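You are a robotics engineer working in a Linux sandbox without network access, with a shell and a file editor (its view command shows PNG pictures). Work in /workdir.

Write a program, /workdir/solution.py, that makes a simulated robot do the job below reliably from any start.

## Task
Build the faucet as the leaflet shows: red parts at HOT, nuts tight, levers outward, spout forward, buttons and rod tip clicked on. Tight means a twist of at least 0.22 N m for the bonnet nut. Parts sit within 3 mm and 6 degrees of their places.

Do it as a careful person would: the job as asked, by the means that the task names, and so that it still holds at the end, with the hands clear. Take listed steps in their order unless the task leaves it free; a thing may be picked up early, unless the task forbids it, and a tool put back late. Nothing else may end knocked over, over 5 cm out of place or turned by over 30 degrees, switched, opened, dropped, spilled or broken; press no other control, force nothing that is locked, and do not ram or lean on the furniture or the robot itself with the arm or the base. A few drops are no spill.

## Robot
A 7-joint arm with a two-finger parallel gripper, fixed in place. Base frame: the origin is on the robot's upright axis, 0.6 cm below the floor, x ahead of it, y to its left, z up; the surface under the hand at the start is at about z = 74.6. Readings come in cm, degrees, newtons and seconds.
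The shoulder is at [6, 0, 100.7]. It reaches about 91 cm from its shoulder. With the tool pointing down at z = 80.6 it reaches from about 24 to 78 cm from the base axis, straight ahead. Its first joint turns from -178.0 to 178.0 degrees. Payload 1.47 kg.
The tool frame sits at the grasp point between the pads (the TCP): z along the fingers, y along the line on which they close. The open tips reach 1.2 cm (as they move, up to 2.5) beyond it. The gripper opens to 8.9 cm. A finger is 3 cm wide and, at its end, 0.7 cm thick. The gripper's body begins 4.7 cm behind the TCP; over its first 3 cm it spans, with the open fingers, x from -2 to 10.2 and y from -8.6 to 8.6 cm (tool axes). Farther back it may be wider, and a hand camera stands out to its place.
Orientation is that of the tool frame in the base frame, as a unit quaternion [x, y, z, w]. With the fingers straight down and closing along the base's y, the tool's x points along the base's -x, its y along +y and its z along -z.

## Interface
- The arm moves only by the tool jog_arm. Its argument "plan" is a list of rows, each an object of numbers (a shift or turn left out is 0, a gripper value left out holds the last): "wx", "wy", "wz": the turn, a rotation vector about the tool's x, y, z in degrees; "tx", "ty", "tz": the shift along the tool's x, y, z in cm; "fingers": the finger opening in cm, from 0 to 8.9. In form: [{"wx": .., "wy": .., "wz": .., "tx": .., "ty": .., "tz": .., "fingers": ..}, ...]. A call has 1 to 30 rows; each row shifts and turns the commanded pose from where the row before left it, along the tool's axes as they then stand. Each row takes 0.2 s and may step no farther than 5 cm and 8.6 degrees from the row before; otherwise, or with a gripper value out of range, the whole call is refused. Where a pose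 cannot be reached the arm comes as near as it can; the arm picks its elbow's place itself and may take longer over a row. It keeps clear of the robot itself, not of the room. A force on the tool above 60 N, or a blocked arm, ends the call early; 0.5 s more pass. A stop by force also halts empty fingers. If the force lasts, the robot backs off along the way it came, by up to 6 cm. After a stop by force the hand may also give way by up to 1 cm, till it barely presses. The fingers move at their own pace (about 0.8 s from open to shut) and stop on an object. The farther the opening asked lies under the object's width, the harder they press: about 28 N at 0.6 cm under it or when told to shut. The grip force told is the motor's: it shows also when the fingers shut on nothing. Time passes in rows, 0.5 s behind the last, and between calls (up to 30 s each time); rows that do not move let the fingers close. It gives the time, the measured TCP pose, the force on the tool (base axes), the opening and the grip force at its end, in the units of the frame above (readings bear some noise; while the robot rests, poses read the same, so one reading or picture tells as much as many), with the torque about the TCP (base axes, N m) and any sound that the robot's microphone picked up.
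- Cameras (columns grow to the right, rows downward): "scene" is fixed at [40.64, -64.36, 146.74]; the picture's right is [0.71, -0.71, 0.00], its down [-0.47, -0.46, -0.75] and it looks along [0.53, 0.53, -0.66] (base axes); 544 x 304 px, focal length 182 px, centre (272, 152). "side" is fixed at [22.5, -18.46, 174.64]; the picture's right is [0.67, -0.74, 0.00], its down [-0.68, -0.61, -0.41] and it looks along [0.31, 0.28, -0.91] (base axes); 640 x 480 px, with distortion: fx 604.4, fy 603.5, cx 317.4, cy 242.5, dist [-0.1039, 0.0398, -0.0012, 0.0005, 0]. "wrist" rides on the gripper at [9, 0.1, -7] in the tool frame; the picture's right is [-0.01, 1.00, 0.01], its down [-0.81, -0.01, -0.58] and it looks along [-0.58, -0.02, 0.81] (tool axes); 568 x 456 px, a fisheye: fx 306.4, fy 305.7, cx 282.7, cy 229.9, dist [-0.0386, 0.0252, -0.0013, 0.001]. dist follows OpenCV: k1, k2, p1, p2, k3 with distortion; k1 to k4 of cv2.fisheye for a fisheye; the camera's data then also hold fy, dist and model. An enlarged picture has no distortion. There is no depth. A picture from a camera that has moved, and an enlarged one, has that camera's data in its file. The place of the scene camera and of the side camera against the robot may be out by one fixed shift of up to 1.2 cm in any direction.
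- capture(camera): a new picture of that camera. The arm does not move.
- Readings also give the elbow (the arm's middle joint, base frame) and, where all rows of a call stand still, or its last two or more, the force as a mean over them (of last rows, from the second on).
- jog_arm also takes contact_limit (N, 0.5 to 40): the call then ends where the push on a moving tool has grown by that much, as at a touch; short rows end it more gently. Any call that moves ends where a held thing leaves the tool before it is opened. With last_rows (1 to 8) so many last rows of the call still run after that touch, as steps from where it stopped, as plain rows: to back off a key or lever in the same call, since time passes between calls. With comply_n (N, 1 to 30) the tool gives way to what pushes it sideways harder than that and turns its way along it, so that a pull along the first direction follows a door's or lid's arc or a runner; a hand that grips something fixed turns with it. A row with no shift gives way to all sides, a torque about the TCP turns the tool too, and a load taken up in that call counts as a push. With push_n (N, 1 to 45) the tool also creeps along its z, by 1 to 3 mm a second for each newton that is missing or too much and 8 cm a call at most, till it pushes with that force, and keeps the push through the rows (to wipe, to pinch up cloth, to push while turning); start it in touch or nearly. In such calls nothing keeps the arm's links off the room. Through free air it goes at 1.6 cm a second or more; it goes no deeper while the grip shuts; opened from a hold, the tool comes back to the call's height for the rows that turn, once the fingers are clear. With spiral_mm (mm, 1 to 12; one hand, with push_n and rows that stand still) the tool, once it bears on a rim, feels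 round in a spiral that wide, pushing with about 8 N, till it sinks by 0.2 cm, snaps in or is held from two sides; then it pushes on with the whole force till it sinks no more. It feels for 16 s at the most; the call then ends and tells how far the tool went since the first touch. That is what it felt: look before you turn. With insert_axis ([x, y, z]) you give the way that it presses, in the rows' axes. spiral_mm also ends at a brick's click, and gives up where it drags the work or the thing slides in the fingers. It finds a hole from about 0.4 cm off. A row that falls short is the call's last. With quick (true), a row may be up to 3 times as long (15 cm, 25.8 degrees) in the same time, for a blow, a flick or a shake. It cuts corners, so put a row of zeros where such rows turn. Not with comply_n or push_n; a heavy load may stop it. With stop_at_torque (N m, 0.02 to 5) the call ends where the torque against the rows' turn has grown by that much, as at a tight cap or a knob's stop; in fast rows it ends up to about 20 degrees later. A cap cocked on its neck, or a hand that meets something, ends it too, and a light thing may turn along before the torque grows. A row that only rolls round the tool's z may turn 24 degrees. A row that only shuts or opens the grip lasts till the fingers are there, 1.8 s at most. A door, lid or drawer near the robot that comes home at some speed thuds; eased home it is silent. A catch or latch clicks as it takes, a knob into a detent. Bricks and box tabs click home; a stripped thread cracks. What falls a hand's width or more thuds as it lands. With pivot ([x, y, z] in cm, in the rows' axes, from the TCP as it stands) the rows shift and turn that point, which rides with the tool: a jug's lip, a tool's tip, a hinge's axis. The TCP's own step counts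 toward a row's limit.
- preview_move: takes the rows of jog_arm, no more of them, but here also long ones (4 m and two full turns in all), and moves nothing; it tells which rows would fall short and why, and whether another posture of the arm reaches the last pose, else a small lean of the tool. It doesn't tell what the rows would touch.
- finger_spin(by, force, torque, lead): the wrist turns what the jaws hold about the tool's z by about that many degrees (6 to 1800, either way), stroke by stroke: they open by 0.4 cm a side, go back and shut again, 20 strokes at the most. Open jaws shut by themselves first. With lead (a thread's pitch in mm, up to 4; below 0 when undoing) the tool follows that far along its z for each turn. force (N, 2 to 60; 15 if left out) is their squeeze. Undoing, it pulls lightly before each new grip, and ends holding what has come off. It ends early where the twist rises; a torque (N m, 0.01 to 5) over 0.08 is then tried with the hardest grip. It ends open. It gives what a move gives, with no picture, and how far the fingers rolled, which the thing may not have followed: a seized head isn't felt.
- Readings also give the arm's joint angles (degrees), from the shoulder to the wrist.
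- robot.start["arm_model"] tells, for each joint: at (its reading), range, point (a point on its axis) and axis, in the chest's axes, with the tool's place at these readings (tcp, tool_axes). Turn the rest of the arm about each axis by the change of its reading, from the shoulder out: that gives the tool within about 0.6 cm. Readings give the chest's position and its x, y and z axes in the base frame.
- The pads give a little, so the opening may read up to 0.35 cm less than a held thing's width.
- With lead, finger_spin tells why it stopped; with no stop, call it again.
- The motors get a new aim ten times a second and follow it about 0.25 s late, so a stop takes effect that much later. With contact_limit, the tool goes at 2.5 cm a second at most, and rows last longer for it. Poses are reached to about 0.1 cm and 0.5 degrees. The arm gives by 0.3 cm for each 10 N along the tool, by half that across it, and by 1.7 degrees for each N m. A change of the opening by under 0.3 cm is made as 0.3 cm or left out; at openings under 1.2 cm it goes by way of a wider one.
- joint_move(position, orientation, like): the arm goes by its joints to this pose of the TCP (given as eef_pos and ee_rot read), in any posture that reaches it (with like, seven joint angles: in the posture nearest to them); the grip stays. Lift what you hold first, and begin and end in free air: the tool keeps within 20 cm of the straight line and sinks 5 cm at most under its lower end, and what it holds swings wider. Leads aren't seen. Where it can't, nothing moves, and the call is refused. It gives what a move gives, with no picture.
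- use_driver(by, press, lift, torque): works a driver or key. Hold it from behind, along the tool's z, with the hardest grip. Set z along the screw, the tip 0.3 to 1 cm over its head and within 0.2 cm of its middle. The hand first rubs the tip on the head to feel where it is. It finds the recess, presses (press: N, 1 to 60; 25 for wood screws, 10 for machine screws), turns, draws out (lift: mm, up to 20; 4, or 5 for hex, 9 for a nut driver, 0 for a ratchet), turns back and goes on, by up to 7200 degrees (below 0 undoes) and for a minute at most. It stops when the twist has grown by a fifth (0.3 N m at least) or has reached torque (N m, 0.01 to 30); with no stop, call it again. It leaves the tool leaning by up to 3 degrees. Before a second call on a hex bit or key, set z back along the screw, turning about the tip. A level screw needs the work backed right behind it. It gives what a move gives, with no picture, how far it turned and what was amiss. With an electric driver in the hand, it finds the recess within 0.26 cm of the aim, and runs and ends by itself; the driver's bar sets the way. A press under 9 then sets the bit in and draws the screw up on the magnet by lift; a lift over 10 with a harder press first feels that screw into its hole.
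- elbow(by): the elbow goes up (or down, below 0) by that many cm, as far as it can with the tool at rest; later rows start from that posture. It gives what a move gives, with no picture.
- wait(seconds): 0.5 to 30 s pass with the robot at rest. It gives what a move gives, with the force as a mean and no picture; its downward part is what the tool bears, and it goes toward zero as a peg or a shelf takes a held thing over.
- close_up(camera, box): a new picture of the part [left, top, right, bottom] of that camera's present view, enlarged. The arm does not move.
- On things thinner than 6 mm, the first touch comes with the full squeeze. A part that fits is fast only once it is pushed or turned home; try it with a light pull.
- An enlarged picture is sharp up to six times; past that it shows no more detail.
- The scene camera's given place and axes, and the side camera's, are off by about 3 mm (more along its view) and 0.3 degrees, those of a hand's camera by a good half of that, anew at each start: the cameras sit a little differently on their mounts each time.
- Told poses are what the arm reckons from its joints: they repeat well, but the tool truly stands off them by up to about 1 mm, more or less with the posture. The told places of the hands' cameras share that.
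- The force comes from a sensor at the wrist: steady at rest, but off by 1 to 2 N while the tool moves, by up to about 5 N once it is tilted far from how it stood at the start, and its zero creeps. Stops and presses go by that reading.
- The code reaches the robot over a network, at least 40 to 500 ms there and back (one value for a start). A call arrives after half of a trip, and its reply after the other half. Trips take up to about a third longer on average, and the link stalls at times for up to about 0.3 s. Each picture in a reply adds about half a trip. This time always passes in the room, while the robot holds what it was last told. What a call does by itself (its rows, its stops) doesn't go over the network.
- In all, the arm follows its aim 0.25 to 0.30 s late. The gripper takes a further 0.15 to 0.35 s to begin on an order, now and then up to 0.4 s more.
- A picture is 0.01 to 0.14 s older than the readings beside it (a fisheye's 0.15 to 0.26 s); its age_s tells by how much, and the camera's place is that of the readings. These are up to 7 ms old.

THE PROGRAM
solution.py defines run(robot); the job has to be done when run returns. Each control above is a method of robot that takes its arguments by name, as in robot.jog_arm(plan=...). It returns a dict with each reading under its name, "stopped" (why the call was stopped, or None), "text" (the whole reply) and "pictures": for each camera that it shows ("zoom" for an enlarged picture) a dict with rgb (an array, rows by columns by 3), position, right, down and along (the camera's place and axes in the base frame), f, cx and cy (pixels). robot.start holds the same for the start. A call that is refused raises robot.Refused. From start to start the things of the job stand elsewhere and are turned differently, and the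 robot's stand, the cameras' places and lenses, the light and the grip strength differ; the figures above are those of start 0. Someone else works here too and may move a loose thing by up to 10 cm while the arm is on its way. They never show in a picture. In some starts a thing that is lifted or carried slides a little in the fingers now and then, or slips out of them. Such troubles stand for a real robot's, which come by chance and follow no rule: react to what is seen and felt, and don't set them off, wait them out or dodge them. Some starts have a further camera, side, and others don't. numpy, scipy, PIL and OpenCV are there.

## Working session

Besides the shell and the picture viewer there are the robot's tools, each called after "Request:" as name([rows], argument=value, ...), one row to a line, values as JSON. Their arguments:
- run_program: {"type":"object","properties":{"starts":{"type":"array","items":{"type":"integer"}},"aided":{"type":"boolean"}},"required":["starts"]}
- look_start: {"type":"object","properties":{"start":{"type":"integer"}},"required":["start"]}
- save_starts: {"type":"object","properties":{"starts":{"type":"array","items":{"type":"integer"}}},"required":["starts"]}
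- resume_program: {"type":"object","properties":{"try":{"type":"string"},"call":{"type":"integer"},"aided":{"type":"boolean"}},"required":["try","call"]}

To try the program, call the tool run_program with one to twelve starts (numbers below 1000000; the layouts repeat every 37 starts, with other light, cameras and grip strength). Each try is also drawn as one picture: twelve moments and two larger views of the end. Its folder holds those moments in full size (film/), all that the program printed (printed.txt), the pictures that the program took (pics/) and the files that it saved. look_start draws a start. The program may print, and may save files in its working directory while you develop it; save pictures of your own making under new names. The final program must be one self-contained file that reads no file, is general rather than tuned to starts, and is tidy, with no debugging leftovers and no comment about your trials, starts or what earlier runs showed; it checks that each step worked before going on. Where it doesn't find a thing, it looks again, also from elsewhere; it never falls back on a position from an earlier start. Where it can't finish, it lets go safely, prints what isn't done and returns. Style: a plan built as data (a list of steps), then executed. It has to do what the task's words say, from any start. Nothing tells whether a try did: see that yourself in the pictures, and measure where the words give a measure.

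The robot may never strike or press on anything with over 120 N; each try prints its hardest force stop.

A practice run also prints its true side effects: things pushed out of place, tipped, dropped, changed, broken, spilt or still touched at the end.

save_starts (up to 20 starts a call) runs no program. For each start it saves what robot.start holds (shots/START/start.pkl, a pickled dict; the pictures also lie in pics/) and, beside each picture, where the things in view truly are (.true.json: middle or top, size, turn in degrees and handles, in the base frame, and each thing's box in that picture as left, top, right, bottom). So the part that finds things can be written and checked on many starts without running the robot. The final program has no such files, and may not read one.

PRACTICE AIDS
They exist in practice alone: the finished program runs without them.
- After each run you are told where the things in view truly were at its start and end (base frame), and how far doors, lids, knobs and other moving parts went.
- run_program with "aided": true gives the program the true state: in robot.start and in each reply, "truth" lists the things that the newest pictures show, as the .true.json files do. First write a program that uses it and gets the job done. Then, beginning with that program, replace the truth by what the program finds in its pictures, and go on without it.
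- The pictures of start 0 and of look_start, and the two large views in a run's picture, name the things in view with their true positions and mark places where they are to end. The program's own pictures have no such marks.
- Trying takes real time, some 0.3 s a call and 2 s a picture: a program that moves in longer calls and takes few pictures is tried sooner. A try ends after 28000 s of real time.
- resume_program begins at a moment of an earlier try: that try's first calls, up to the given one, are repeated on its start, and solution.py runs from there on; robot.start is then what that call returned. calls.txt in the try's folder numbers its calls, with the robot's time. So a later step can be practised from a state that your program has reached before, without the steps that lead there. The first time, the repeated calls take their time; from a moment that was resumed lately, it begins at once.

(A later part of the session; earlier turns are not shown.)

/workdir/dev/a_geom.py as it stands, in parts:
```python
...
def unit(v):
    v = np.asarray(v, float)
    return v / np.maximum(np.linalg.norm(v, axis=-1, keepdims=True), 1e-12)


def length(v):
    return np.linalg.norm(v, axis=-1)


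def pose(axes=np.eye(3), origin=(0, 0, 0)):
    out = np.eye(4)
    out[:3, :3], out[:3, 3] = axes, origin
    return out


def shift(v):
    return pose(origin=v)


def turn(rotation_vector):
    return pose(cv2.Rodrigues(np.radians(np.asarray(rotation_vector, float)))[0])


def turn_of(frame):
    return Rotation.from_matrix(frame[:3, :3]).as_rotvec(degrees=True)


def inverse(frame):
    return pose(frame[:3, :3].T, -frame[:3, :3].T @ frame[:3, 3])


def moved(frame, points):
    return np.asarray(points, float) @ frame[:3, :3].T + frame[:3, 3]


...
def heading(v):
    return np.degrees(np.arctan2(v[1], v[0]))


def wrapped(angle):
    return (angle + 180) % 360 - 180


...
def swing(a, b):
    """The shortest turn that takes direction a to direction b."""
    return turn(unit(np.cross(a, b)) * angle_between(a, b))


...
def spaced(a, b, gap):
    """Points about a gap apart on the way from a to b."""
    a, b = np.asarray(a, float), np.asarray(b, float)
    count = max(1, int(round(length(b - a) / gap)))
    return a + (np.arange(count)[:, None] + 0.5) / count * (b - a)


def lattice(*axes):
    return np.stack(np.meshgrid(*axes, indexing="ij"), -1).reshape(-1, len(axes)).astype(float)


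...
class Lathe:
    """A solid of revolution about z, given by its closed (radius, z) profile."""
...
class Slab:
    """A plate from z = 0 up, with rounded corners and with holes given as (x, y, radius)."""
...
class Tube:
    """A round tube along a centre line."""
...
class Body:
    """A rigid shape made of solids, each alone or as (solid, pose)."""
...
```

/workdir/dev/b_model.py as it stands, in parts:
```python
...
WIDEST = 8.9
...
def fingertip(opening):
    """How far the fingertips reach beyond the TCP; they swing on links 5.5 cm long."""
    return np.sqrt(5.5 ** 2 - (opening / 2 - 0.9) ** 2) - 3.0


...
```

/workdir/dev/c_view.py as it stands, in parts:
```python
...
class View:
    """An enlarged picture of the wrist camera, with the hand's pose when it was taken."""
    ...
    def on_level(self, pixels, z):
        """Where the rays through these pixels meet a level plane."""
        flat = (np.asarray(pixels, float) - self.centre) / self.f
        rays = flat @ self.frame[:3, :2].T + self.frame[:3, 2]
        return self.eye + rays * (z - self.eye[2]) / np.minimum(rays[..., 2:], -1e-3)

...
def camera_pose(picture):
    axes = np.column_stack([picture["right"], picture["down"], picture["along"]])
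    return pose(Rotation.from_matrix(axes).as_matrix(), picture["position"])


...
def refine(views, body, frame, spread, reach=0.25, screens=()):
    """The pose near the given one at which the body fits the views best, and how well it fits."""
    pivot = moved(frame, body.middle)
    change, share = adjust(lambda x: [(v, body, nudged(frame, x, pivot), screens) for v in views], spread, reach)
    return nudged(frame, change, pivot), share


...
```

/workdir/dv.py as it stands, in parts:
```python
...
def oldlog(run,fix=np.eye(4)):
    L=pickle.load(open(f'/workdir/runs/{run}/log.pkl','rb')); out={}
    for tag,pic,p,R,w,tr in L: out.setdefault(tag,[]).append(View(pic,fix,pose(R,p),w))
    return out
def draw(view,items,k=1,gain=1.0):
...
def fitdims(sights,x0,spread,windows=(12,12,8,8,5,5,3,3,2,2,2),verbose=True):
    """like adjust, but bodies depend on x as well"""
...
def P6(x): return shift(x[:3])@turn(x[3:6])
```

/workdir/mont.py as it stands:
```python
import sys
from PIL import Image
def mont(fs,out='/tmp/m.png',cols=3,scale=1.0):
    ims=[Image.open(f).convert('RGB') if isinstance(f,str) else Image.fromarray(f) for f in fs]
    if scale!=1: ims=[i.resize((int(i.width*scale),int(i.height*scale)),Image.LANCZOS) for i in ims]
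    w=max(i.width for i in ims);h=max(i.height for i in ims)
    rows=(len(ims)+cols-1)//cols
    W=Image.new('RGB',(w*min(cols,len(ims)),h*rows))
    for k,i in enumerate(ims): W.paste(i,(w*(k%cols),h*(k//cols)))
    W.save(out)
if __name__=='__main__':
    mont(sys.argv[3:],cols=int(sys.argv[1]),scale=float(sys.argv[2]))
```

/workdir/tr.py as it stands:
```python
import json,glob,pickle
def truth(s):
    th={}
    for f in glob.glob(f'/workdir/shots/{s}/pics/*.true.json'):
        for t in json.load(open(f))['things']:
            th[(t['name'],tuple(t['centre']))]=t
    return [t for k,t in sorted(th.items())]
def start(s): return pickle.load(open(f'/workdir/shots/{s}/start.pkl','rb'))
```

View /tmp/m.png

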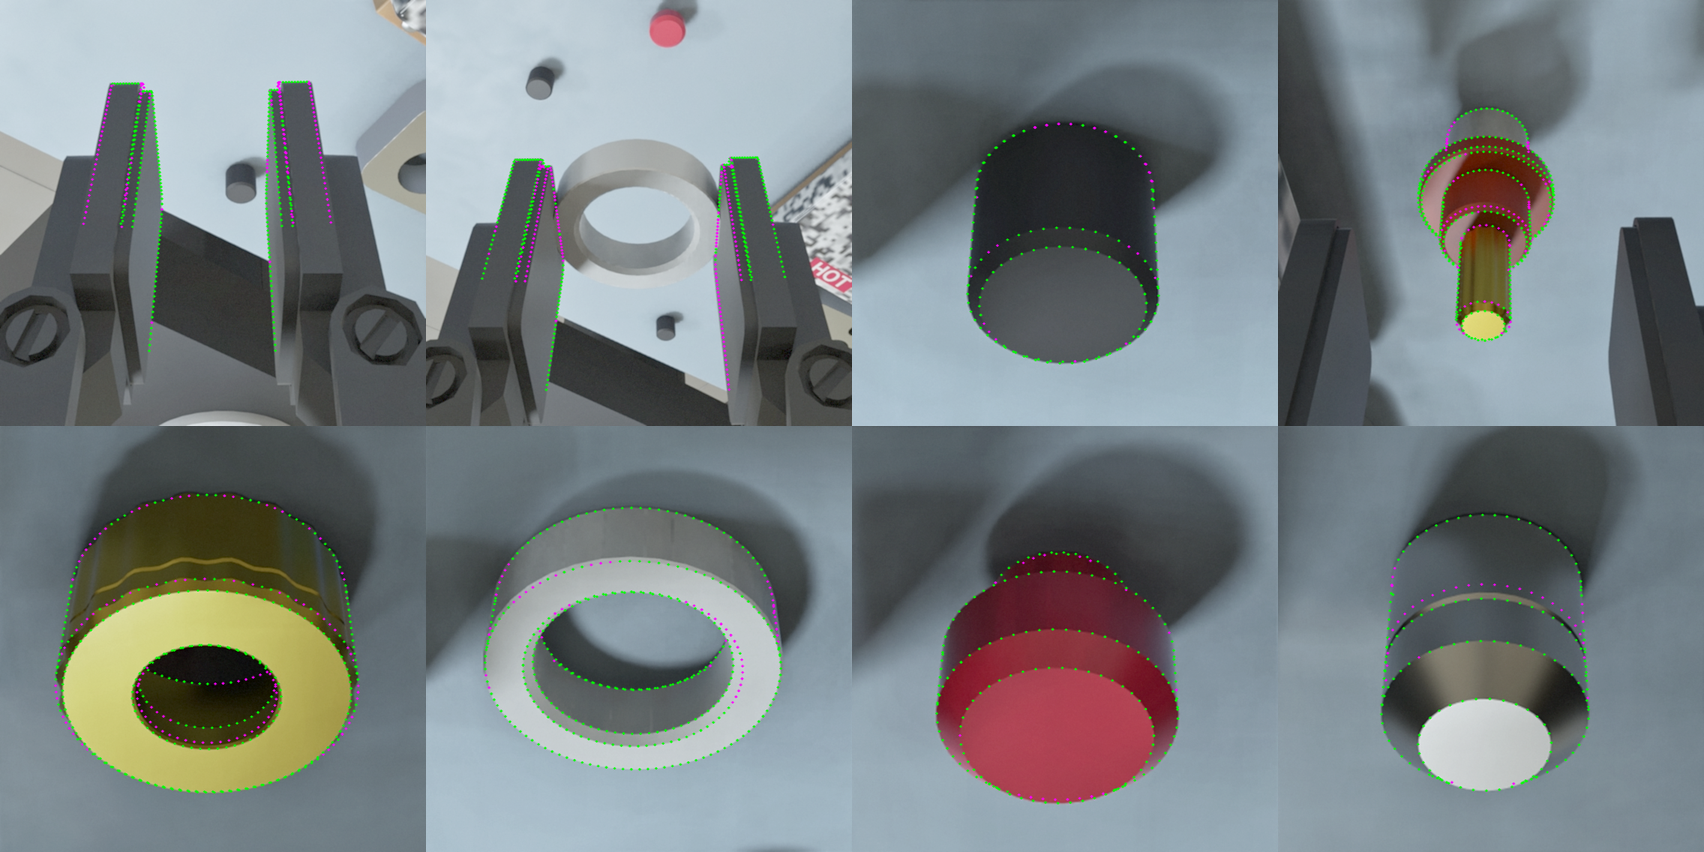

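```bash
cd /workdir; cat >> dev/b_model.py <<'EOF'
def finger_body(opening):
    """The two finger plates with their pads, in the tool frame."""
    solids = []
    for side in (0, 180):
        face = turn(side * Z) @ shift([0, opening / 2, fingertip(opening)]) @ turn(-90 * X)
        solids += [(Slab((3.2, 3.9, 0.5), 0.31), face @ shift([0, 2.045, 0.19])),
                   (Slab((3.0, 3.6, 0.19), 0.32), face @ shift([0, 1.985, 0]))]
    return Body(*solids, gap=0.1)


# ---------------------------------------------------------------- the shapes of the job
# A part's frame has its origin under its axis, with z up as it is fitted. The faucet's frame has
# its origin on the deck under the spout post, with x to the back.

SPAN, GUIDE, DECK = 5.1, 2.6, 3.0

VALVE_POST = Lathe([(0, 0), (1.3, 0), (1.3, 4.1), (1.2, 4.2), (0.88, 4.2), (0.78, 4.1), (0.78, 1.2), (0, 1.2)], [6])
SPOUT_POST = Lathe([(0, 0), (1.1, 0), (1.1, 3.78), (1.1, 3.96), (1.1, 5.0), (0.9, 5.2), (0, 5.2)])
ROD_GUIDE = Lathe([(0, 0), (0.59, 0), (0.59, 1.68), (0.42, 1.68), (0.32, 1.58), (0.32, 0.2), (0, 0.2)], [5])
POSTS = Body((VALVE_POST, shift(SPAN * Y)), (VALVE_POST, shift(-SPAN * Y)), SPOUT_POST, (ROD_GUIDE, shift(GUIDE * X)))
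STONE = Body((Slab((11.6, 20.0, 2.0)), shift(-2.0 * Z)), gap=0.5)

PLATE = Body((Slab((5.8, 15.6, 1.8), 1.26, [(-0.71, SPAN, 1.34), (-0.71, -SPAN, 1.34), (-0.71, 0, 1.135),
                                            (GUIDE - 0.71, 0, 0.63)]), shift(0.71 * X)), gap=0.25)
SEAT = Body(Lathe([(0, 0), (0.65, 0), (0.75, 0.1), (0.75, 1.3), (0.65, 1.4), (0, 1.4)]), gap=0.1)
CARTRIDGE = Body(Lathe([(0, 0), (0.63, 0), (0.75, 0.12), (0.75, 1.6), (1.15, 1.6), (1.15, 1.94), (1.09, 2.0),
                        (0.72, 2.0), (0.72, 2.94), (0.66, 3.0), (0.39, 3.0), (0.39, 4.7), (0.3, 4.8), (0, 4.8)]),
                 gap=0.12)
NUT = Body(Lathe([(1.42, 0), (1.68, 0), (1.68, 1.5), (1.59, 1.6), (0.82, 1.6), (0.77, 1.55), (0.77, 1.3),
                  (1.34, 1.3), (1.34, 0.1)], [2, 7]))
ROD = Body(Lathe([(0, 0), (0.22, 0), (0.3, 0.08), (0.3, 7.12), (0.22, 7.2), (0, 7.2)]), gap=0.1)
ROD_TIP = Body(Lathe([(0.42, 0), (0.8, 0), (0.8, 1.02), (0.8, 1.5), (0.5, 1.8), (0, 1.8), (0, 1.0), (0.32, 1.0),
                      (0.32, 0.1)], [7]), gap=0.1)
RING = Body(Lathe([(1.23, 0), (1.66, 0), (1.66, 0.9), (1.23, 0.9), (1.13, 0.8), (1.13, 0.1)]))
BUTTON = Body(Lathe([(0, 0), (0.5, 0), (0.6, 0.1), (0.6, 0.7), (0.95, 0.7), (0.95, 1.4), (0.75, 1.6), (0, 1.6)]),
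              gap=0.1)
HUB = Lathe([(1.8, 0), (2.15, 0), (2.15, 3.65), (1.85, 4.7), (1.3, 5.63), (1.2, 5.63), (1.2, 6.2), (1.1, 6.3),
             (0.72, 6.3), (0.62, 6.2), (0.62, 5.6), (0, 5.6), (0, 3.6), (1.8, 3.6)], [3, 10, 13])
HANDLE = Body(HUB, (Slab((6.2, 1.2, 0.76), 0.25), shift(4.83 * Z) @ turn(-6 * Y) @ shift([4.1, 0, -0.38])), gap=0.2)
BEND = np.radians(np.arange(0, 181, 4))
SPOUT_LINE = np.vstack([spaced([0, 0, 4.4], [0, 0, 7.4], 0.28),
                        np.column_stack([4 * np.cos(BEND) - 4, 0 * BEND, 7.5 + 4 * np.sin(BEND)])])
SPOUT = Body(Lathe([(1.23, 0), (1.6, 0), (1.6, 3.1), (0.9, 4.4), (0, 4.4), (0, 2.6), (1.13, 2.6), (1.13, 0.1)], [6]),
             Tube(SPOUT_LINE, 0.9), (Lathe([(0, 5.8), (1.15, 5.8), (1.15, 7.3), (0, 7.3)]), shift(-8 * X)), gap=0.2)


EOF
cat > dev/d_arm.py <<'EOF'
# ---------------------------------------------------------------- the arm

class Setback(Exception):
    """Something did not go as planned; the step may be tried again."""


def pointing_down(position, yaw, lean=0.0):
    """A tool pose with x (the camera's side) at this heading and the fingers leaning that way."""
    return shift(position) @ turn(yaw * Z) @ turn(-lean * Y) @ turn(180 * X)


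def line_of_poses(start, end, step=3.0, swivel=7.0):
    change = turn_of(inverse(start) @ end)
    way = end[:3, 3] - start[:3, 3]
    count = int(np.ceil(max(length(way) / step, length(change) / swivel, 1e-6)))
    return [shift(way * k / count) @ start @ turn(change * k / count) for k in range(1, count + 1)]


class Linkage:
    """The arm's kinematics, with the elbow kept on top."""

    FREE = [0, 1, 3, 4, 5, 6]

    def __init__(self, start):
        model = start["arm_model"]
        chest = pose(np.transpose(start["chest axes"]), start["chest position"])
        self.at, self.limits = np.array(model["at"]), np.array(model["range"]) + [8, -8]
        self.limits[5, 0], self.limits[6] = 6, self.limits[6] + [10, -10]
        self.points = moved(chest, model["point"])
        self.axes = unit(np.array(model["axis"]) @ chest[:3, :3].T)
        self.tool = chest @ pose(Rotation.from_matrix(np.transpose(model["tool_axes"])).as_matrix(), model["tcp"])
        self.shoulder = self.points[0]

    def bearing(self, point):
        return heading(point - self.shoulder)

    def range_of(self, point):
        return length((point - self.shoulder)[..., :2])

    def forward(self, angles):
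        """The tool's pose and how it changes with each joint (cm and degrees a degree)."""
        chain, points, axes = np.eye(4), [], []
        for point, axis, change in zip(self.points, self.axes, angles - self.at):
            points.append(moved(chain, point))
            axes.append(chain[:3, :3] @ axis)
            joint = turn(axis * change)
            joint[:3, 3] = point - joint[:3, :3] @ point
            chain = chain @ joint
        tool = chain @ self.tool
        return tool, np.hstack([np.radians(np.cross(axes, tool[:3, 3] - points)), axes]).T

    def solve(self, tool):
        """Joint angles for a tool pose, or None if it is not in easy reach."""
        wrist = moved(tool, [0, 0, -24.7])
        if length(wrist - self.shoulder) > 72:
            return None
        bearing = self.bearing(wrist)
        angles = np.array([bearing, 15, 0, 105, 0, 60, 0], float)
        upright = swing(tool[:3, 2], -Z) @ tool
        angles[6] = wrapped(bearing - heading(upright[:3, 0]))
        for _ in range(25):
            here, slopes = self.forward(angles)
            error = np.r_[tool[:3, 3] - here[:3, 3], turn_of(tool @ inverse(here))]
            if length(error) < 0.02:
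                angles[6] = wrapped(angles[6])
                within = (angles > self.limits[:, 0]).all() and (angles < self.limits[:, 1]).all()
                return angles if within and angles[3] > 40 else None
            slopes = slopes[:, self.FREE]
            step = np.linalg.solve(slopes.T @ slopes + 1e-4 * np.eye(6), slopes.T @ error)
            angles[self.FREE] += step * min(1, 25 / np.abs(step).max())
        return None


class Arm:
    """The robot's controls, in terms of poses in the base frame."""

    def __init__(self, robot):
        self.robot, self.state = robot, robot.start
        self.linkage = Linkage(robot.start)
        self.lens = robot.start["pictures"]["wrist"]
        self.mounts = [inverse(self.tool) @ camera_pose(self.lens)]
        self.mount_error = np.eye(4)
        self.sounds = []

    @property
    def tool(self):
        return pose(Rotation.from_quat(self.state["ee_rot"]).as_matrix(), self.state["eef_pos"])

    @property
    def opening(self):
        return self.state["grip_width"]

    @property
    def force(self):
        return np.array(self.state.get("mean force", self.state["force"]), float)

    @property
    def mount(self):
        """The camera's told pose in the tool frame, as a mean over the rounded readings."""
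        mounts = np.array(self.mounts)
        return pose(Rotation.from_matrix(mounts[:, :3, :3]).mean().as_matrix(), mounts[:, :3, 3].mean(0))

    def call(self, control, **arguments):
        try:
            reply = getattr(self.robot, control)(**arguments)
        except self.robot.Refused as refusal:
            raise Setback(f"{control} was refused: {refusal}") from refusal
        if "eef_pos" in reply:
            self.state = reply
        return reply

    def follow(self, poses, opening=None, settle=0, **options):
        """Runs through the poses, a row each. Gives the reason for an early stop, or None."""
        rows, last = [], self.tool
        for goal in poses:
            for frame in line_of_poses(last, goal, 4.8, 8.3):
                step, last = inverse(last) @ frame, frame
                rows.append(dict(zip(("tx", "ty", "tz", "wx", "wy", "wz"), np.r_[step[:3, 3], turn_of(step)].tolist())))
        rows += [{} for _ in range(settle)]
        if opening is not None:
            rows[0]["fingers"] = float(np.clip(opening, 0, WIDEST))
        for first in range(0, len(rows), 30):
            stopped = self.call("jog_arm", plan=rows[first:first + 30], **options)["stopped"]
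            if stopped:
                return stopped
        return None

    def slide(self, goal, step=3.0, **options):
        return self.follow(line_of_poses(self.tool, goal, step), **options)

    def grip(self, opening):
        self.follow([], opening, settle=1)

    def fisheye(self, points):
        """The pixels of points in the wrist camera's own picture."""
        p = moved(inverse(self.tool @ self.mount @ self.mount_error), points)
        angle = np.arctan2(length(p[:, :2]), p[:, 2])
        bent = angle * np.polyval([*self.lens["dist"][::-1], 1], angle ** 2)
        return unit(p[:, :2]) * bent[:, None] * [self.lens["f"], self.lens["fy"]] + [self.lens["cx"], self.lens["cy"]]

    def look(self, points, margin):
        """An enlarged picture of the points, with a margin round them."""
        around = np.reshape(points, (-1, 1, 3)) + margin * unit(lattice(*[(-1, 0, 1)] * 3))
        uv = self.fisheye(around.reshape(-1, 3))
        size = np.array(self.lens["rgb"].shape[1::-1])
        low = np.clip(uv.min(0), 0, size - 40)
        return self.enlarge([*low, *np.clip(uv.max(0), low + 40, size)])

    def enlarge(self, box):
        picture = self.call("close_up", camera="wrist", box=[float(edge) for edge in box])["pictures"]["zoom"]
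        self.mounts.append(inverse(self.tool) @ camera_pose(picture))
        return View(picture, self.mount_error, camera_pose(picture) @ inverse(self.mount), self.opening)


EOF
cat > dev/x1.py <<'EOF'
import pickle,time
np.set_printoptions(precision=2,suppress=True,linewidth=170)
LOG=[]
def setup(robot):
    if 'arm_model' not in robot.start or 'wrist' not in robot.start.get('pictures',{}):
        print('resumed', robot.start.keys())
        robot.start['pictures']=robot.capture(camera='wrist')['pictures']
    a=Arm(robot); a.mount_error=shift([0.123,-0.16,-0.066])@turn([0.105,-0.445,0.339]); return a
F=shift([47.515,11.48,77.65])@turn(2.9*Z)
STD={'stopped','text','time_s','eef_pos','ee_rot','force','torque','grip_width','grasp_force','joint angles','elbow',"joints allow a turn about the tool's z of",'chest position','chest axes','pictures','truth','mean force'}
def rep(a,tag,G=None):
    s=a.state; p=(inverse(F)@a.tool@G)[:3,3] if G is not None else a.tool[:3,3]
    print(tag,p,'F',a.force,'T',s['torque'],'w',a.opening,s['grasp_force'],s['stopped'],{k:v for k,v in s.items() if k not in STD},s['time_s'])
def shot(a,tag,P,m):
    v=a.look(P,m); LOG.append((tag,dict(rgb=v.rgb.astype('uint8'),position=v.told[:3,3],right=v.told[:3,0],down=v.told[:3,1],along=v.told[:3,2],f=v.f,cx=v.centre[0]+.5,cy=v.centre[1]+.5),v.tool[:3,3],v.tool[:3,:3],v.opening,None)); return v
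def hop(a,goal,z=97,opening=None):
    s=a.tool.copy(); s[2,3]=max(z,s[2,3]); g=goal.copy(); g[2,3]=max(z,g[2,3])
    q0,q1=a.linkage.solve(s),a.linkage.solve(g); n=int(np.abs(q1-q0).max()/5)+1
    mid=[a.linkage.forward(q0+(q1-q0)*k/n)[0] for k in range(1,n+1)]
    for k,m in enumerate(mid): m[2,3]=s[2,3]+(g[2,3]-s[2,3])*(k+1)/n
    r=a.follow(line_of_poses(a.tool,s)+mid,opening)
    if abs(a.state['joint angles'][2])>10:
        q=a.state['joint angles']; a.call('elbow',by=10); print('elbow',q,a.state['joint angles'])
    r=r or a.slide(goal,settle=2)
    if r: print('STOP',r)
def pick(a,body,T,low,w,yaw=None,lean=0,tag=''):
    yaw=a.linkage.bearing(T[:3,3]) if yaw is None else yaw
    g=pointing_down(T[:3,3]+low*Z,yaw,lean)@shift(-fingertip(w)*Z)
    hop(a,shift(6*Z)@g,opening=w+1.5)
    a.slide(g,1.5,settle=1); a.grip(0); a.slide(shift(4*Z)@g,1.5,settle=2)
    return inhand(a,body,inverse(g)@T,tag)
def inhand(a,body,G,tag=''):
    v=shot(a,tag+' held',moved(a.tool@G,body.skin),1.)
    T=v.tool@G; sh=lattice(np.arange(-.3,.31,.03),[0],np.arange(-.3,.31,.03))@v.tool[:3,:3].T
    T2,sc=refine([v],body,T,[.1,.1,.03,1,1,1 if body in (PLATE,HANDLE,SPOUT) else 0],.15)
    G2=inverse(v.tool)@T2; print('inhand',tag,G2[:3,3]-G[:3,3],turn_of(G2@inverse(G)),round(sc,2)); return G2
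def above(a,G,p,yaw,lean=0):
    t=pointing_down([0,0,0],yaw+2.9,lean); t[:3,3]=moved(F,p)-(t@G)[:3,3]; return t
def down(a,G,z,limit=4,step=.3):
    d=z-(inverse(F)@a.tool@G)[2,3]; a.slide(shift(d*Z)@a.tool,step,contact_limit=limit); rep(a,'down',G)
def push(a,G,n,spiral=None,rows=5):
    k=dict(spiral_mm=spiral) if spiral else {}
    a.call('jog_arm',plan=[{}]*rows,push_n=n,insert_axis=(a.tool[:3,:3].T@-Z).tolist(),**k); rep(a,'push%g'%n,G)
EOF
cat > build.sh <<'EOF'
#!/bin/bash
cd /workdir; cat dev/[a-h]_*.py "$@" > solution.py
EOF
chmod +x build.sh; cat > /tmp/e.py <<'EOF'
def run(robot):
  a=setup(robot); TZ=74.65
  try:
    hop(a,pointing_down([42,30,97],0)); p0=a.tool[:3,3]
    for row in [{'tz':.1}]*6+[{'tz':.3}]*4+[{'tx':.03}]*8+[{'tx':.23}]*4+[{'ty':.03}]*8:
        a.call('jog_arm',plan=[row]); print(row,a.tool[:3,3]-p0,end='; ')
    print()
    G=pick(a,PLATE,shift([37.31,8.404,TZ])@turn(7.5*Z),.5,5.8,97.5,tag='plate')
    hop(a,F@shift(6.5*Z)@inverse(G),z=95); G=inhand(a,PLATE,G,'plate'); a.slide(F@shift(5.5*Z)@inverse(G)); rep(a,'over',G)
    down(a,G,-.3); push(a,G,10,3); a.grip(7)
    for side,xy in ((1,(42.15,38.85)),(-1,(29.9,18.7))):
        G=pick(a,SEAT,shift([*xy,TZ]),.8,1.5,tag='seat')
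        hop(a,above(a,G,[0,side*SPAN,5.5],0),z=92); G=inhand(a,SEAT,G,'seat'); a.slide(above(a,G,[0,side*SPAN,4.5],0)); rep(a,'over',G)
        down(a,G,3.0); a.grip(2.2); rep(a,'open',G)
        a.slide(pointing_down(moved(F,[-8,side*SPAN,14]),3),settle=2); shot(a,'seat in',moved(F,[0,side*SPAN,3.5]),2)
    for side,xy in ((1,(49.2,-2.47)),(-1,(30.3,-1.2))):
        G=pick(a,CARTRIDGE,shift([*xy,TZ]),3.3 if side>0 else 2.2,.8 if side>0 else 1.44,tag='cart')
        hop(a,above(a,G,[0,side*SPAN,5.5],0),z=95); G=inhand(a,CARTRIDGE,G,'cart'); a.slide(above(a,G,[0,side*SPAN,4.5],0)); rep(a,'over',G)
        down(a,G,2.3); push(a,G,10,3); push(a,G,25); a.grip(2.5); rep(a,'open',G)
        a.slide(shift(3*Z)@a.tool,settle=2); v=shot(a,'cart in',moved(F,[0,side*SPAN,5]),3)
        T,s=refine([v],CARTRIDGE,F@shift([0,side*SPAN,2.6]),[.02,.02,.5,0,0,0],.3,[(POSTS,F)]); print((inverse(F)@T)[:3,3],s)
    G=pick(a,NUT,shift([46.22,-15.9,TZ]),.4,3.3,tag='nut'); side=1
    hop(a,above(a,G,[0,side*SPAN,8.5],0),z=95); G=inhand(a,NUT,G,'nut'); a.slide(above(a,G,[0,side*SPAN,5.5],0)); rep(a,'over',G)
    down(a,G,3.0); push(a,G,8,2)
    print(G.tolist())
    r=a.call('finger_spin',by=720,force=25,torque=.3,lead=1.5); rep(a,'spin',G); print(r['text'])
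    shot(a,'nut in',moved(F,[0,side*SPAN,5]),3.5)
  finally: pickle.dump(LOG,open('log.pkl','wb'))
EOF
./build.sh dev/x1.py /tmp/e.py; cat > /tmp/t.py <<'EOF'
from dv import *
from tr import *
K=Linkage(start(0)); 
t=time.time()
for r in (20,24,30,50,68,70,71,72): print(r,K.solve(pointing_down([6+r,0,77],0)))
print(K.solve(pointing_down([88,0,77],0,35)),time.time()-t)
print(K.forward(np.array([-33.5, 91.3, 95.2, 99.3, -90.7, 95.2, -32.4]))[0])
EOF
./py /tmp/t.py
```

```text
20 None
24 None
30 [ -0.002  -5.962   0.    163.561  -0.015  22.395   0.023]
50 [ -0.006  23.615   0.    121.73   -0.009  34.649   0.012]
68 [-0.007 55.579  0.    65.869 -0.005 58.546  0.006]
70 [-0.008 61.66   0.    54.787 -0.005 63.547  0.005]
71 [-0.008 65.571  0.    47.623 -0.005 66.799  0.005]
72 None
[-0.009 68.819  0.    56.613 -0.021 19.562  0.02 ] 0.011037111282348633
[[-0.141  0.99   0.005 57.672]
 [ 0.99   0.141  0.    23.043]
 [-0.     0.005 -1.    78.976]
 [ 0.     0.     0.     1.   ]]
```

Request:
run_program(starts=[0], aided=true)

```text
start 0: the program ran to its end; ended at 274 s after 124 calls; force stops 0; side effects: none; picture: runs/009_start0/film.png
truly, at the start (base frame, cm): cover plate middle [38.0, 8.5, 75.5], turned -82.0 degrees; valve seat middle [29.9, 18.7, 75.3], turned -37.0 degrees; hot cartridge middle [49.2, -2.5, 77.0], turned -77.0 degrees; faucet handle middle [60.7, 11.8, 77.8], turned 87.0 degrees; valve seat middle [42.2, 38.9, 75.3], turned -45.0 degrees; cold cartridge middle [30.3, -1.2, 77.0], turned 158.0 degrees; faucet handle middle [57.3, 25.5, 77.8], turned 98.0 degrees; spout ring middle [53.3, 40.6, 75.1], turned -180.0 degrees; spout middle [58.0, -23.7, 76.4], turned 55.0 degrees; lift rod middle [60.3, -13.9, 79.4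], turned -73.0 degrees; bonnet nut middle [55.0, -11.7, 75.4], turned 31.0 degrees; hot index button middle [49.5, 35.7, 75.4], turned -88.0 degrees; bonnet nut middle [46.2, -15.9, 75.4], turned 176.0 degrees; cold index button middle [34.2, -5.5, 75.4], turned -28.0 degrees; lift rod tip middle [41.9, -7.5, 75.5], turned -19.0 degrees
truly, at the end (base frame, cm): cover plate middle [27.9, 12.0, 75.5], turned -81.0 degrees; valve seat middle [27.2, 21.3, 75.3], turned -77.0 degrees; hot cartridge middle [47.3, 16.6, 82.7], turned -71.0 degrees; faucet handle middle [60.7, 11.8, 77.8], turned 87.0 degrees; valve seat middle [47.3, 16.6, 79.5], turned -87.0 degrees; cold cartridge middle [47.8, 6.4, 82.7], turned 164.0 degrees; faucet handle middle [57.3, 25.5, 77.8], turned 98.0 degrees; spout ring middle [53.3, 40.6, 75.1], turned -180.0 degrees; spout middle [58.0, -23.7, 76.4], turned 55.0 degrees; lift rod middle [60.3, -13.9, 79.4], turned -73.0 degrees; bonnet nut middle [55.0, -11.7, 75.4], turned 31.0 degrees; hot index button middle [49.5, 35.7, 75.4], turned -88.0 degrees; bonnet nut middle [47.3, 16.6, 82.0], turned -163.0 degrees; cold index button middle [34.2, -5.5, 75.4], turned -28.0 degrees; lift rod tip middle [41.9, -7.5, 75.5], turned -19.0 degrees; parts block middle [61.6, -12.6, 76.5], turned -105.0 degrees
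 the row's line, as far along as the tool got {'stopped in row 6': "the force on the tool changed by as much as was asked; the commanded pose now lies on the row's line, as far along as the tool got"} 172.6
push10 [-0.01 -5.04  2.59] F [-1.75 -0.24  5.86] T [-0.01, -0.09, 0.0] w 1.47 28.2 stopped in row 5: it sank and bears again, or is held from two sides; the commanded pose is now the measured one {'the tool went since the first touch': [-0.07, 0.03, -0.75], 'stopped in row 5': 'it sank and bears again, or is held from two sides; the commanded pose is now the measured one'} 175.7
push25 [ 0.05 -5.07  2.59] F [-10.95  -1.58  21.28] T [-0.05, 0.19, -0.02] w 1.47 27.8 None {} 177.4
open [ 0.09 -5.01  2.5 ] F [-0.97 -0.19  0.7 ] T [0.0, -0.06, 0.0] w 2.43 0.0 None {} 179.2
[ 0.03 -5.06  2.59] 0.6276485851586296
elbow [-0.5, -7.4, -20.3, 124.0, -2.5, 63.1, 2.2] [-0.5, -7.5, -20.3, 124.1, -2.7, 63.1, 2.3]
inhand nut [-0.03  0.   -0.01] [ 0.07 -0.7  -0.  ] 0.76
inhand nut [ 0.01  0.01 -0.02] [-0.01 -0.09 -0.  ] 0.75
over [-0.02  5.13  5.52] F [-0.3  0.  -0.6] T [-0.01, -0.05, 0.0] w 3.27 28.0 None {} 199.9
down [-0.07  5.1   4.  ] F [-0.2  0.2  0. ] T [-0.04, -0.03, -0.01] w 3.24 27.9 stopped in row 7: the force on the tool changed by as much as was asked; the commanded pose now lies on the row's line, as far along as the tool got {'stopped in row 7': "the force on the tool changed by as much as was asked; the commanded pose now lies on the row's line, as far along as the tool got"} 201.9
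push8 [-0.07  5.1   3.98] F [-2.68  0.19  7.2 ] T [-0.24, -0.02, -0.03] w 3.24 27.9 None {'the tool went since the first touch': [-0.01, -0.01, -0.02]} 219.2
[[0.9298605751367337, -0.36765489859666867, 0.013754502690239962, -0.013396022856589695], [-0.36770219802080106, -0.9299430672026253, 0.0009926391316860163, 0.0084795263056332], [0.01242595578030526, -0.005980576865776833, -0.9999049096405604, 2.8196955314504493], [0.0, 0.0, 0.0, 1.0]]
spin [0.09 5.08 3.66] F [-0.4  -0.04 -0.21] T [0.01, -0.07, 0.0] w 4.89 0.0 None {'fingers rolled': 720.0, 'strokes': 6} 273.3
time_s: 273.3
eef_pos: [47.34, 16.53, 84.13]
ee_rot: [1.0, 0.02, 0.003, -0.007]
force: [-0.4, -0.1, -0.2]
mean force: [-0.4, -0.04, -0.21]
torque: [0.01, -0.07, 0.0]
grip_width: 4.89
grasp_force: 0.0
joint angles: [13.4, 6.0, 8.2, 132.8, -0.3, 40.6, 19.5]
elbow: [13.82, 2.59, 129.3]
chest position: [-0.02, 0.01, 100.69]
chest axes: [[1.0, 0.0, 0.0], [0.0, 1.0, 0.0], [0.0, 0.0, 1.0]]
fingers rolled: 720.0
strokes: 6
```

```bash
cd /workdir; sed "s/the force on the tool changed by as much as was asked; the commanded pose now lies on the row's line, as far along as the tool got/TOUCH/g; s/{'stopped in.*//" runs/009_start0/printed.txt | head -52 | cut -c1-1200; cat > /tmp/t.py <<'EOF'
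from dv import *
L=pickle.load(open('runs/009_start0/log.pkl','rb'))
print([l[0] for l in L])
mont([l[1]['rgb'] for l in L if l[0].endswith(' in')],cols=5,scale=.6)
EOF
./py /tmp/t.py
```

```text
{'tz': 0.1} [ 0.   -0.02 -0.12]; {'tz': 0.1} [ 0.01 -0.01 -0.24]; {'tz': 0.1} [ 0.01 -0.02 -0.33]; {'tz': 0.1} [ 0.02  0.   -0.43]; {'tz': 0.1} [ 0.01 -0.02 -0.56]; {'tz': 0.1} [ 0.   -0.04 -0.68]; {'tz': 0.3} [ 0.01 -0.04 -0.99]; {'tz': 0.3} [ 0.03 -0.01 -1.27]; {'tz': 0.3} [ 0.02 -0.01 -1.57]; {'tz': 0.3} [ 0.03 -0.01 -1.83]; {'tx': 0.03} [ 0.04 -0.01 -1.82]; {'tx': 0.03} [ 0.04 -0.01 -1.82]; {'tx': 0.03} [ 0.04 -0.01 -1.82]; {'tx': 0.03} [ 0.12  0.07 -1.82]; {'tx': 0.03} [ 0.2  -0.03 -1.81]; {'tx': 0.03} [ 0.19 -0.02 -1.81]; {'tx': 0.03} [ 0.19 -0.02 -1.81]; {'tx': 0.03} [ 0.26  0.05 -1.82]; {'tx': 0.23} [ 0.5  -0.03 -1.84]; {'tx': 0.23} [ 0.69  0.05 -1.81]; {'tx': 0.23} [ 0.92 -0.04 -1.81]; {'tx': 0.23} [ 1.15  0.01 -1.82]; {'ty': 0.03} [ 1.18 -0.02 -1.83]; {'ty': 0.03} [ 1.18 -0.02 -1.83]; {'ty': 0.03} [ 1.18 -0.02 -1.83]; {'ty': 0.03} [ 1.2  -0.17 -1.82]; {'ty': 0.03} [ 1.19 -0.16 -1.82]; {'ty': 0.03} [ 1.19 -0.16 -1.82]; {'ty': 0.03} [ 1.19 -0.16 -1.82]; {'ty': 0.03} [ 1.19 -0.16 -1.82]; 
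elbow [38.9, -30.8, -20.9, 142.9, -11.4, 66.9, -72.2] [23.0, -28.8, -7.0, 143.1, -3.7, 65.9, -79.0]
inhand plate [-0.01  0.06 -0.02] [ 0.38 -0.08 -0.32] 0.14
inhand plate [-0.    0.05 -0.01] [ 0.07 -0.14  0.28] 0.13
over [ 0.06 -0.04  5.55] F [-0.1  0.4 -1.1] T [-0.05, -0.03, 0.0] w 5.79 27.8 None {} 59.1
down [0.12 0.   5.22] F [-0.3  0.5  0. ] T [-0.07, -0.05, 0.0] w 5.79 28.2 stopped in row 4: TOUCH 
push10 [ 0.37 -0.03  5.21] F [-0.58  0.32  6.81] T [-0.09, -0.11, 0.02] w 5.79 28.1 None {'the tool went since the first touch': [0.24, -0.01, 0.0]} 77.9
elbow [38.0, 11.5, 10.1, 103.1, -2.0, 65.9, 1.0] [37.9, 11.4, 10.1, 103.2, -2.0, 65.8, 0.8]
inhand seat [-0.01  0.   -0.  ] [-0.32  0.23  0.  ] 0.78
inhand seat [ 0.    0.   -0.01] [-0.07  0.03 -0.  ] 0.75
over [-0.02  5.05  4.51] F [-0.7  0.5 -0.4] T [-0.08, -0.12, 0.0] w 1.47 27.6 None {} 98.8
down [-0.01  5.07  3.4 ] F [-0.7  0.5  0.1] T [-0.04, -0.09, 0.01] w 1.47 28.3 stopped in row 6: TOUCH 
open [-0.02  5.07  3.4 ] F [-0.54  0.39 -0.35] T [-0.04, -0.07, 0.01] w 2.16 0.1 None {} 102.1
inhand seat [ 0.01 -0.03  0.  ] [ 0.01  0.02 -0.  ] 0.42
inhand seat [ 0.01 -0.01  0.  ] [0.01 0.02 0.  ] 0.39
over [ 0.01 -5.1   4.48] F [-0.8  0.5 -0.3] T [-0.07, -0.12, 0.0] w 0.0 22.9 None {} 121.0
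down [-0.01 -5.05  3.33] F [-1.   0.4  0.3] T [-0.05, -0.11, 0.0] w 0.0 23.0 stopped in row 5: TOUCH 
open [ 0.02 -5.09  3.38] F [-0.5  -0.18  0.92] T [-0.06, -0.11, 0.0] w 2.16 0.0 None {} 124.2
elbow [10.6, -6.9, -13.3, 123.8, -1.8, 63.1, 1.3] [10.6, -7.1, -13.2, 124.0, -1.9, 62.9, 1.4]
inhand cart [ 0.03 -0.02  0.  ] [-0.29 -0.33 -0.  ] 0.59
inhand cart [0.01 0.   0.  ] [-0.05  0.24  0.  ] 0.59
over [-0.05  5.07  4.6 ] F [-0.7  0.1 -0.4] T [-0.03, -0.11, -0.01] w 0.81 28.1 None {} 142.7
down [0.04 5.11 3.55] F [ 0.1  0.4 -1.8] T [-0.03, -0.13, -0.01] w 0.81 27.8 stopped in row 6: TOUCH 
push10 [0.05 5.17 2.67] F [-1.74 -0.44  5.83] T [-0.06, -0.13, -0.01] w 0.81 27.6 stopped in row 5: it sank and bears again, or is held from two sides; the commanded pose is now the measured one {'the tool went since the first touch': [-0.02, 0.05, -0.76], 'stopped in row 5': 'it sank and bears again, or is held from two sides; the commanded pose is now the measured one'} 147.7
push25 [0.06 5.17 2.66] F [-11.05  -3.61  21.  ] T [-0.21, 0.16, 0.0] w 0.81 27.9 None {} 149.4
open [0.05 5.18 2.67] F [-0.68  0.17  0.08] T [-0.03, -0.11, -0.01] w 2.49 0.2 None {} 151.8
[0.02 5.15 2.6 ] 0.6143468718793366
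inhand cart [-0.03  0.01  0.  ] [-0.1   0.33  0.  ] 0.67
inhand cart [ 0.   -0.    0.01] [0.05 0.3  0.  ] 0.65
over [-0.06 -5.09  4.54] F [-0.6  0.2 -0.2] T [-0.04, -0.09, 0.0] w 1.47 27.7 None {} 170.6
down [-0.01 -5.06  3.45] F [ 0.9  0.5 -1.9] T [-0.04, -0.12, -0.01] w 1.47 27.7 stopped in row 6: TOUCH 
push10 [-0.01 -5.04  2.59] F [-1.75 -0.24  5.86] T [-0.01, -0.09, 0.0] w 1.47 28.2 stopped in row 5: it sank and bears again, or is held from two sides; the commanded pose is now the measured one {'the tool went since the first touch': [-0.07, 0.03, -0.75], 'stopped in row 5': 'it sank and bears again, or is held from two sides; the commanded pose is now the measured one'} 175.7
push25 [ 0.05 -5.07  2.59] F [-10.95  -1.58  21.28] T [-0.05, 0.19, -0.02] w 1.47 27.8 None {} 177.4
open [ 0.09 -5.01  2.5 ] F [-0.97 -0.19  0.7 ] T [0.0, -0.06, 0.0] w 2.43 0.0 None {} 179.2
[ 0.03 -5.06  2.59] 0.6276485851586296
elbow [-0.5, -7.4, -20.3, 124.0, -2.5, 63.1, 2.2] [-0.5, -7.5, -20.3, 124.1, -2.7, 63.1, 2.3]
inhand nut [-0.03  0.   -0.01] [ 0.07 -0.7  -0.  ] 0.76
inhand nut [ 0.01  0.01 -0.02] [-0.01 -0.09 -0.  ] 0.75
over [-0.02  5.13  5.52] F [-0.3  0.  -0.6] T [-0.01, -0.05, 0.0] w 3.27 28.0 None {} 199.9
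down [-0.07  5.1   4.  ] F [-0.2  0.2  0. ] T [-0.04, -0.03, -0.01] w 3.24 27.9 stopped in row 7: TOUCH 
push8 [-0.07  5.1   3.98] F [-2.68  0.19  7.2 ] T [-0.24, -0.02, -0.03] w 3.24 27.9 None {'the tool went since the first touch': [-0.01, -0.01, -0.02]} 219.2
[[0.9298605751367337, -0.36765489859666867, 0.013754502690239962, -0.013396022856589695], [-0.36770219802080106, -0.9299430672026253, 0.0009926391316860163, 0.0084795263056332], [0.01242595578030526, -0.005980576865776833, -0.9999049096405604, 2.8196955314504493], [0.0, 0.0, 0.0, 1.0]]
spin [0.09 5.08 3.66] F [-0.4  -0.04 -0.21] T [0.01, -0.07, 0.0] w 4.89 0.0 None {'fingers rolled': 720.0, 'strokes': 6} 273.3
time_s: 273.3
eef_pos: [47.34, 16.53, 84.13]
ee_rot: [1.0, 0.02, 0.003, -0.007]
force: [-0.4, -0.1, -0.2]
mean force: [-0.4, -0.04, -0.21]
torque: [0.01, -0.07, 0.0]
grip_width: 4.89
grasp_force: 0.0
joint angles: [13.4, 6.0, 8.2, 132.8, -0.3, 40.6, 19.5]
['plate held', 'plate held', 'seat held', 'seat held', 'seat in', 'seat held', 'seat held', 'seat in', 'cart held', 'cart held', 'cart in', 'cart held', 'cart held', 'cart in', 'nut held', 'nut held', 'nut in']
```

View /tmp/m.png

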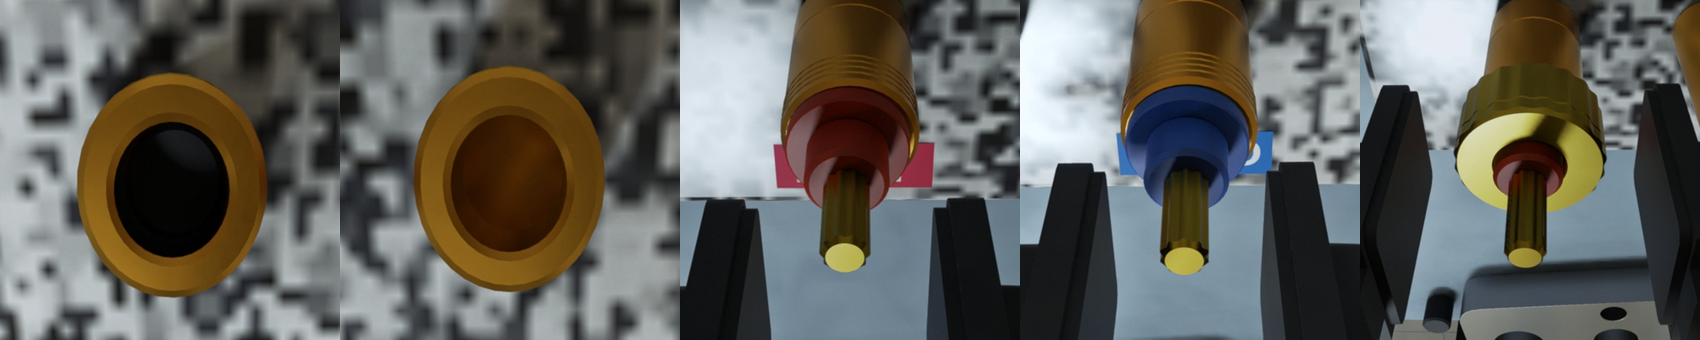

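```bash
cd /workdir
cat > /tmp/t.py <<'EOF'
from dv import *
L=oldlog('008_start0',np.load('/tmp/fix0.npy'))
v=L['spout'][0]
o=v.on_level([1084-568,297],76.25); t=v.on_level([850-568,400],75.6); n=v.on_level([745-568,222],77.05)
z=unit(t-o); x=-unit((n-o)-z*((n-o)@z)); T=pose(np.column_stack([x,np.cross(z,x),z]),o); print(moved(inverse(T),n))
def spout(d):
    R,h1,h2,r,zc,ra,nr,n0,n1=d
    line=np.vstack([np.linspace([0,0,h2+.1],[0,0,zc-.2],10),np.column_stack([ra*np.cos(BEND)-ra,0*BEND,zc+ra*np.sin(BEND)])])
    return Body(Lathe([(1.23,0),(R,0),(R,h1),(r,h2),(0,h2),(0,2.6),(1.13,2.6),(1.13,.1)],[6]),Tube(line,r),(Lathe([(0,n0),(nr,n0),(nr,n1),(0,n1)]),shift(-2*ra*X)),gap=.2)
vs=[v,L['lift rod'][2]]
def sights(x): 
    B=spout(x[6:]); return [(u,B,T@P6(x[:6]),()) for u in vs]
x=fitdims(sights,np.r_[np.zeros(6),1.6,3.1,4.4,.9,7.5,4,1.15,5.8,7.3],[.3,.3,.3,2,2,2,.03,.3,.3,.05,.2,.1,.1,.3,.3],(20,20,14,14,10,10,6,6,4,4,3,3,2,2))
T=T@P6(x[:6]); print(x[6:],T.round(4).tolist(),moved(T,[-3.8,0,6.2])); x[:6]=0
mont([draw(s[0],[s[1:]]) for s in sights(x)],scale=.8)
EOF
./py /tmp/t.py
```

```text
[-8.079  0.     7.357]
hits [0.53 0.22] rms [0.51 0.71]
[1.633 2.759 4.178 0.95  7.294 4.073 1.107 5.957 7.399] [[-0.0263, -0.0678, -0.9974, 64.2035], [-0.9881, -0.1492, 0.0362, -27.8466], [-0.1513, 0.9865, -0.0631, 76.0365], [0.0, 0.0, 0.0, 1.0]] [ 58.12  -23.867  76.22 ]
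```

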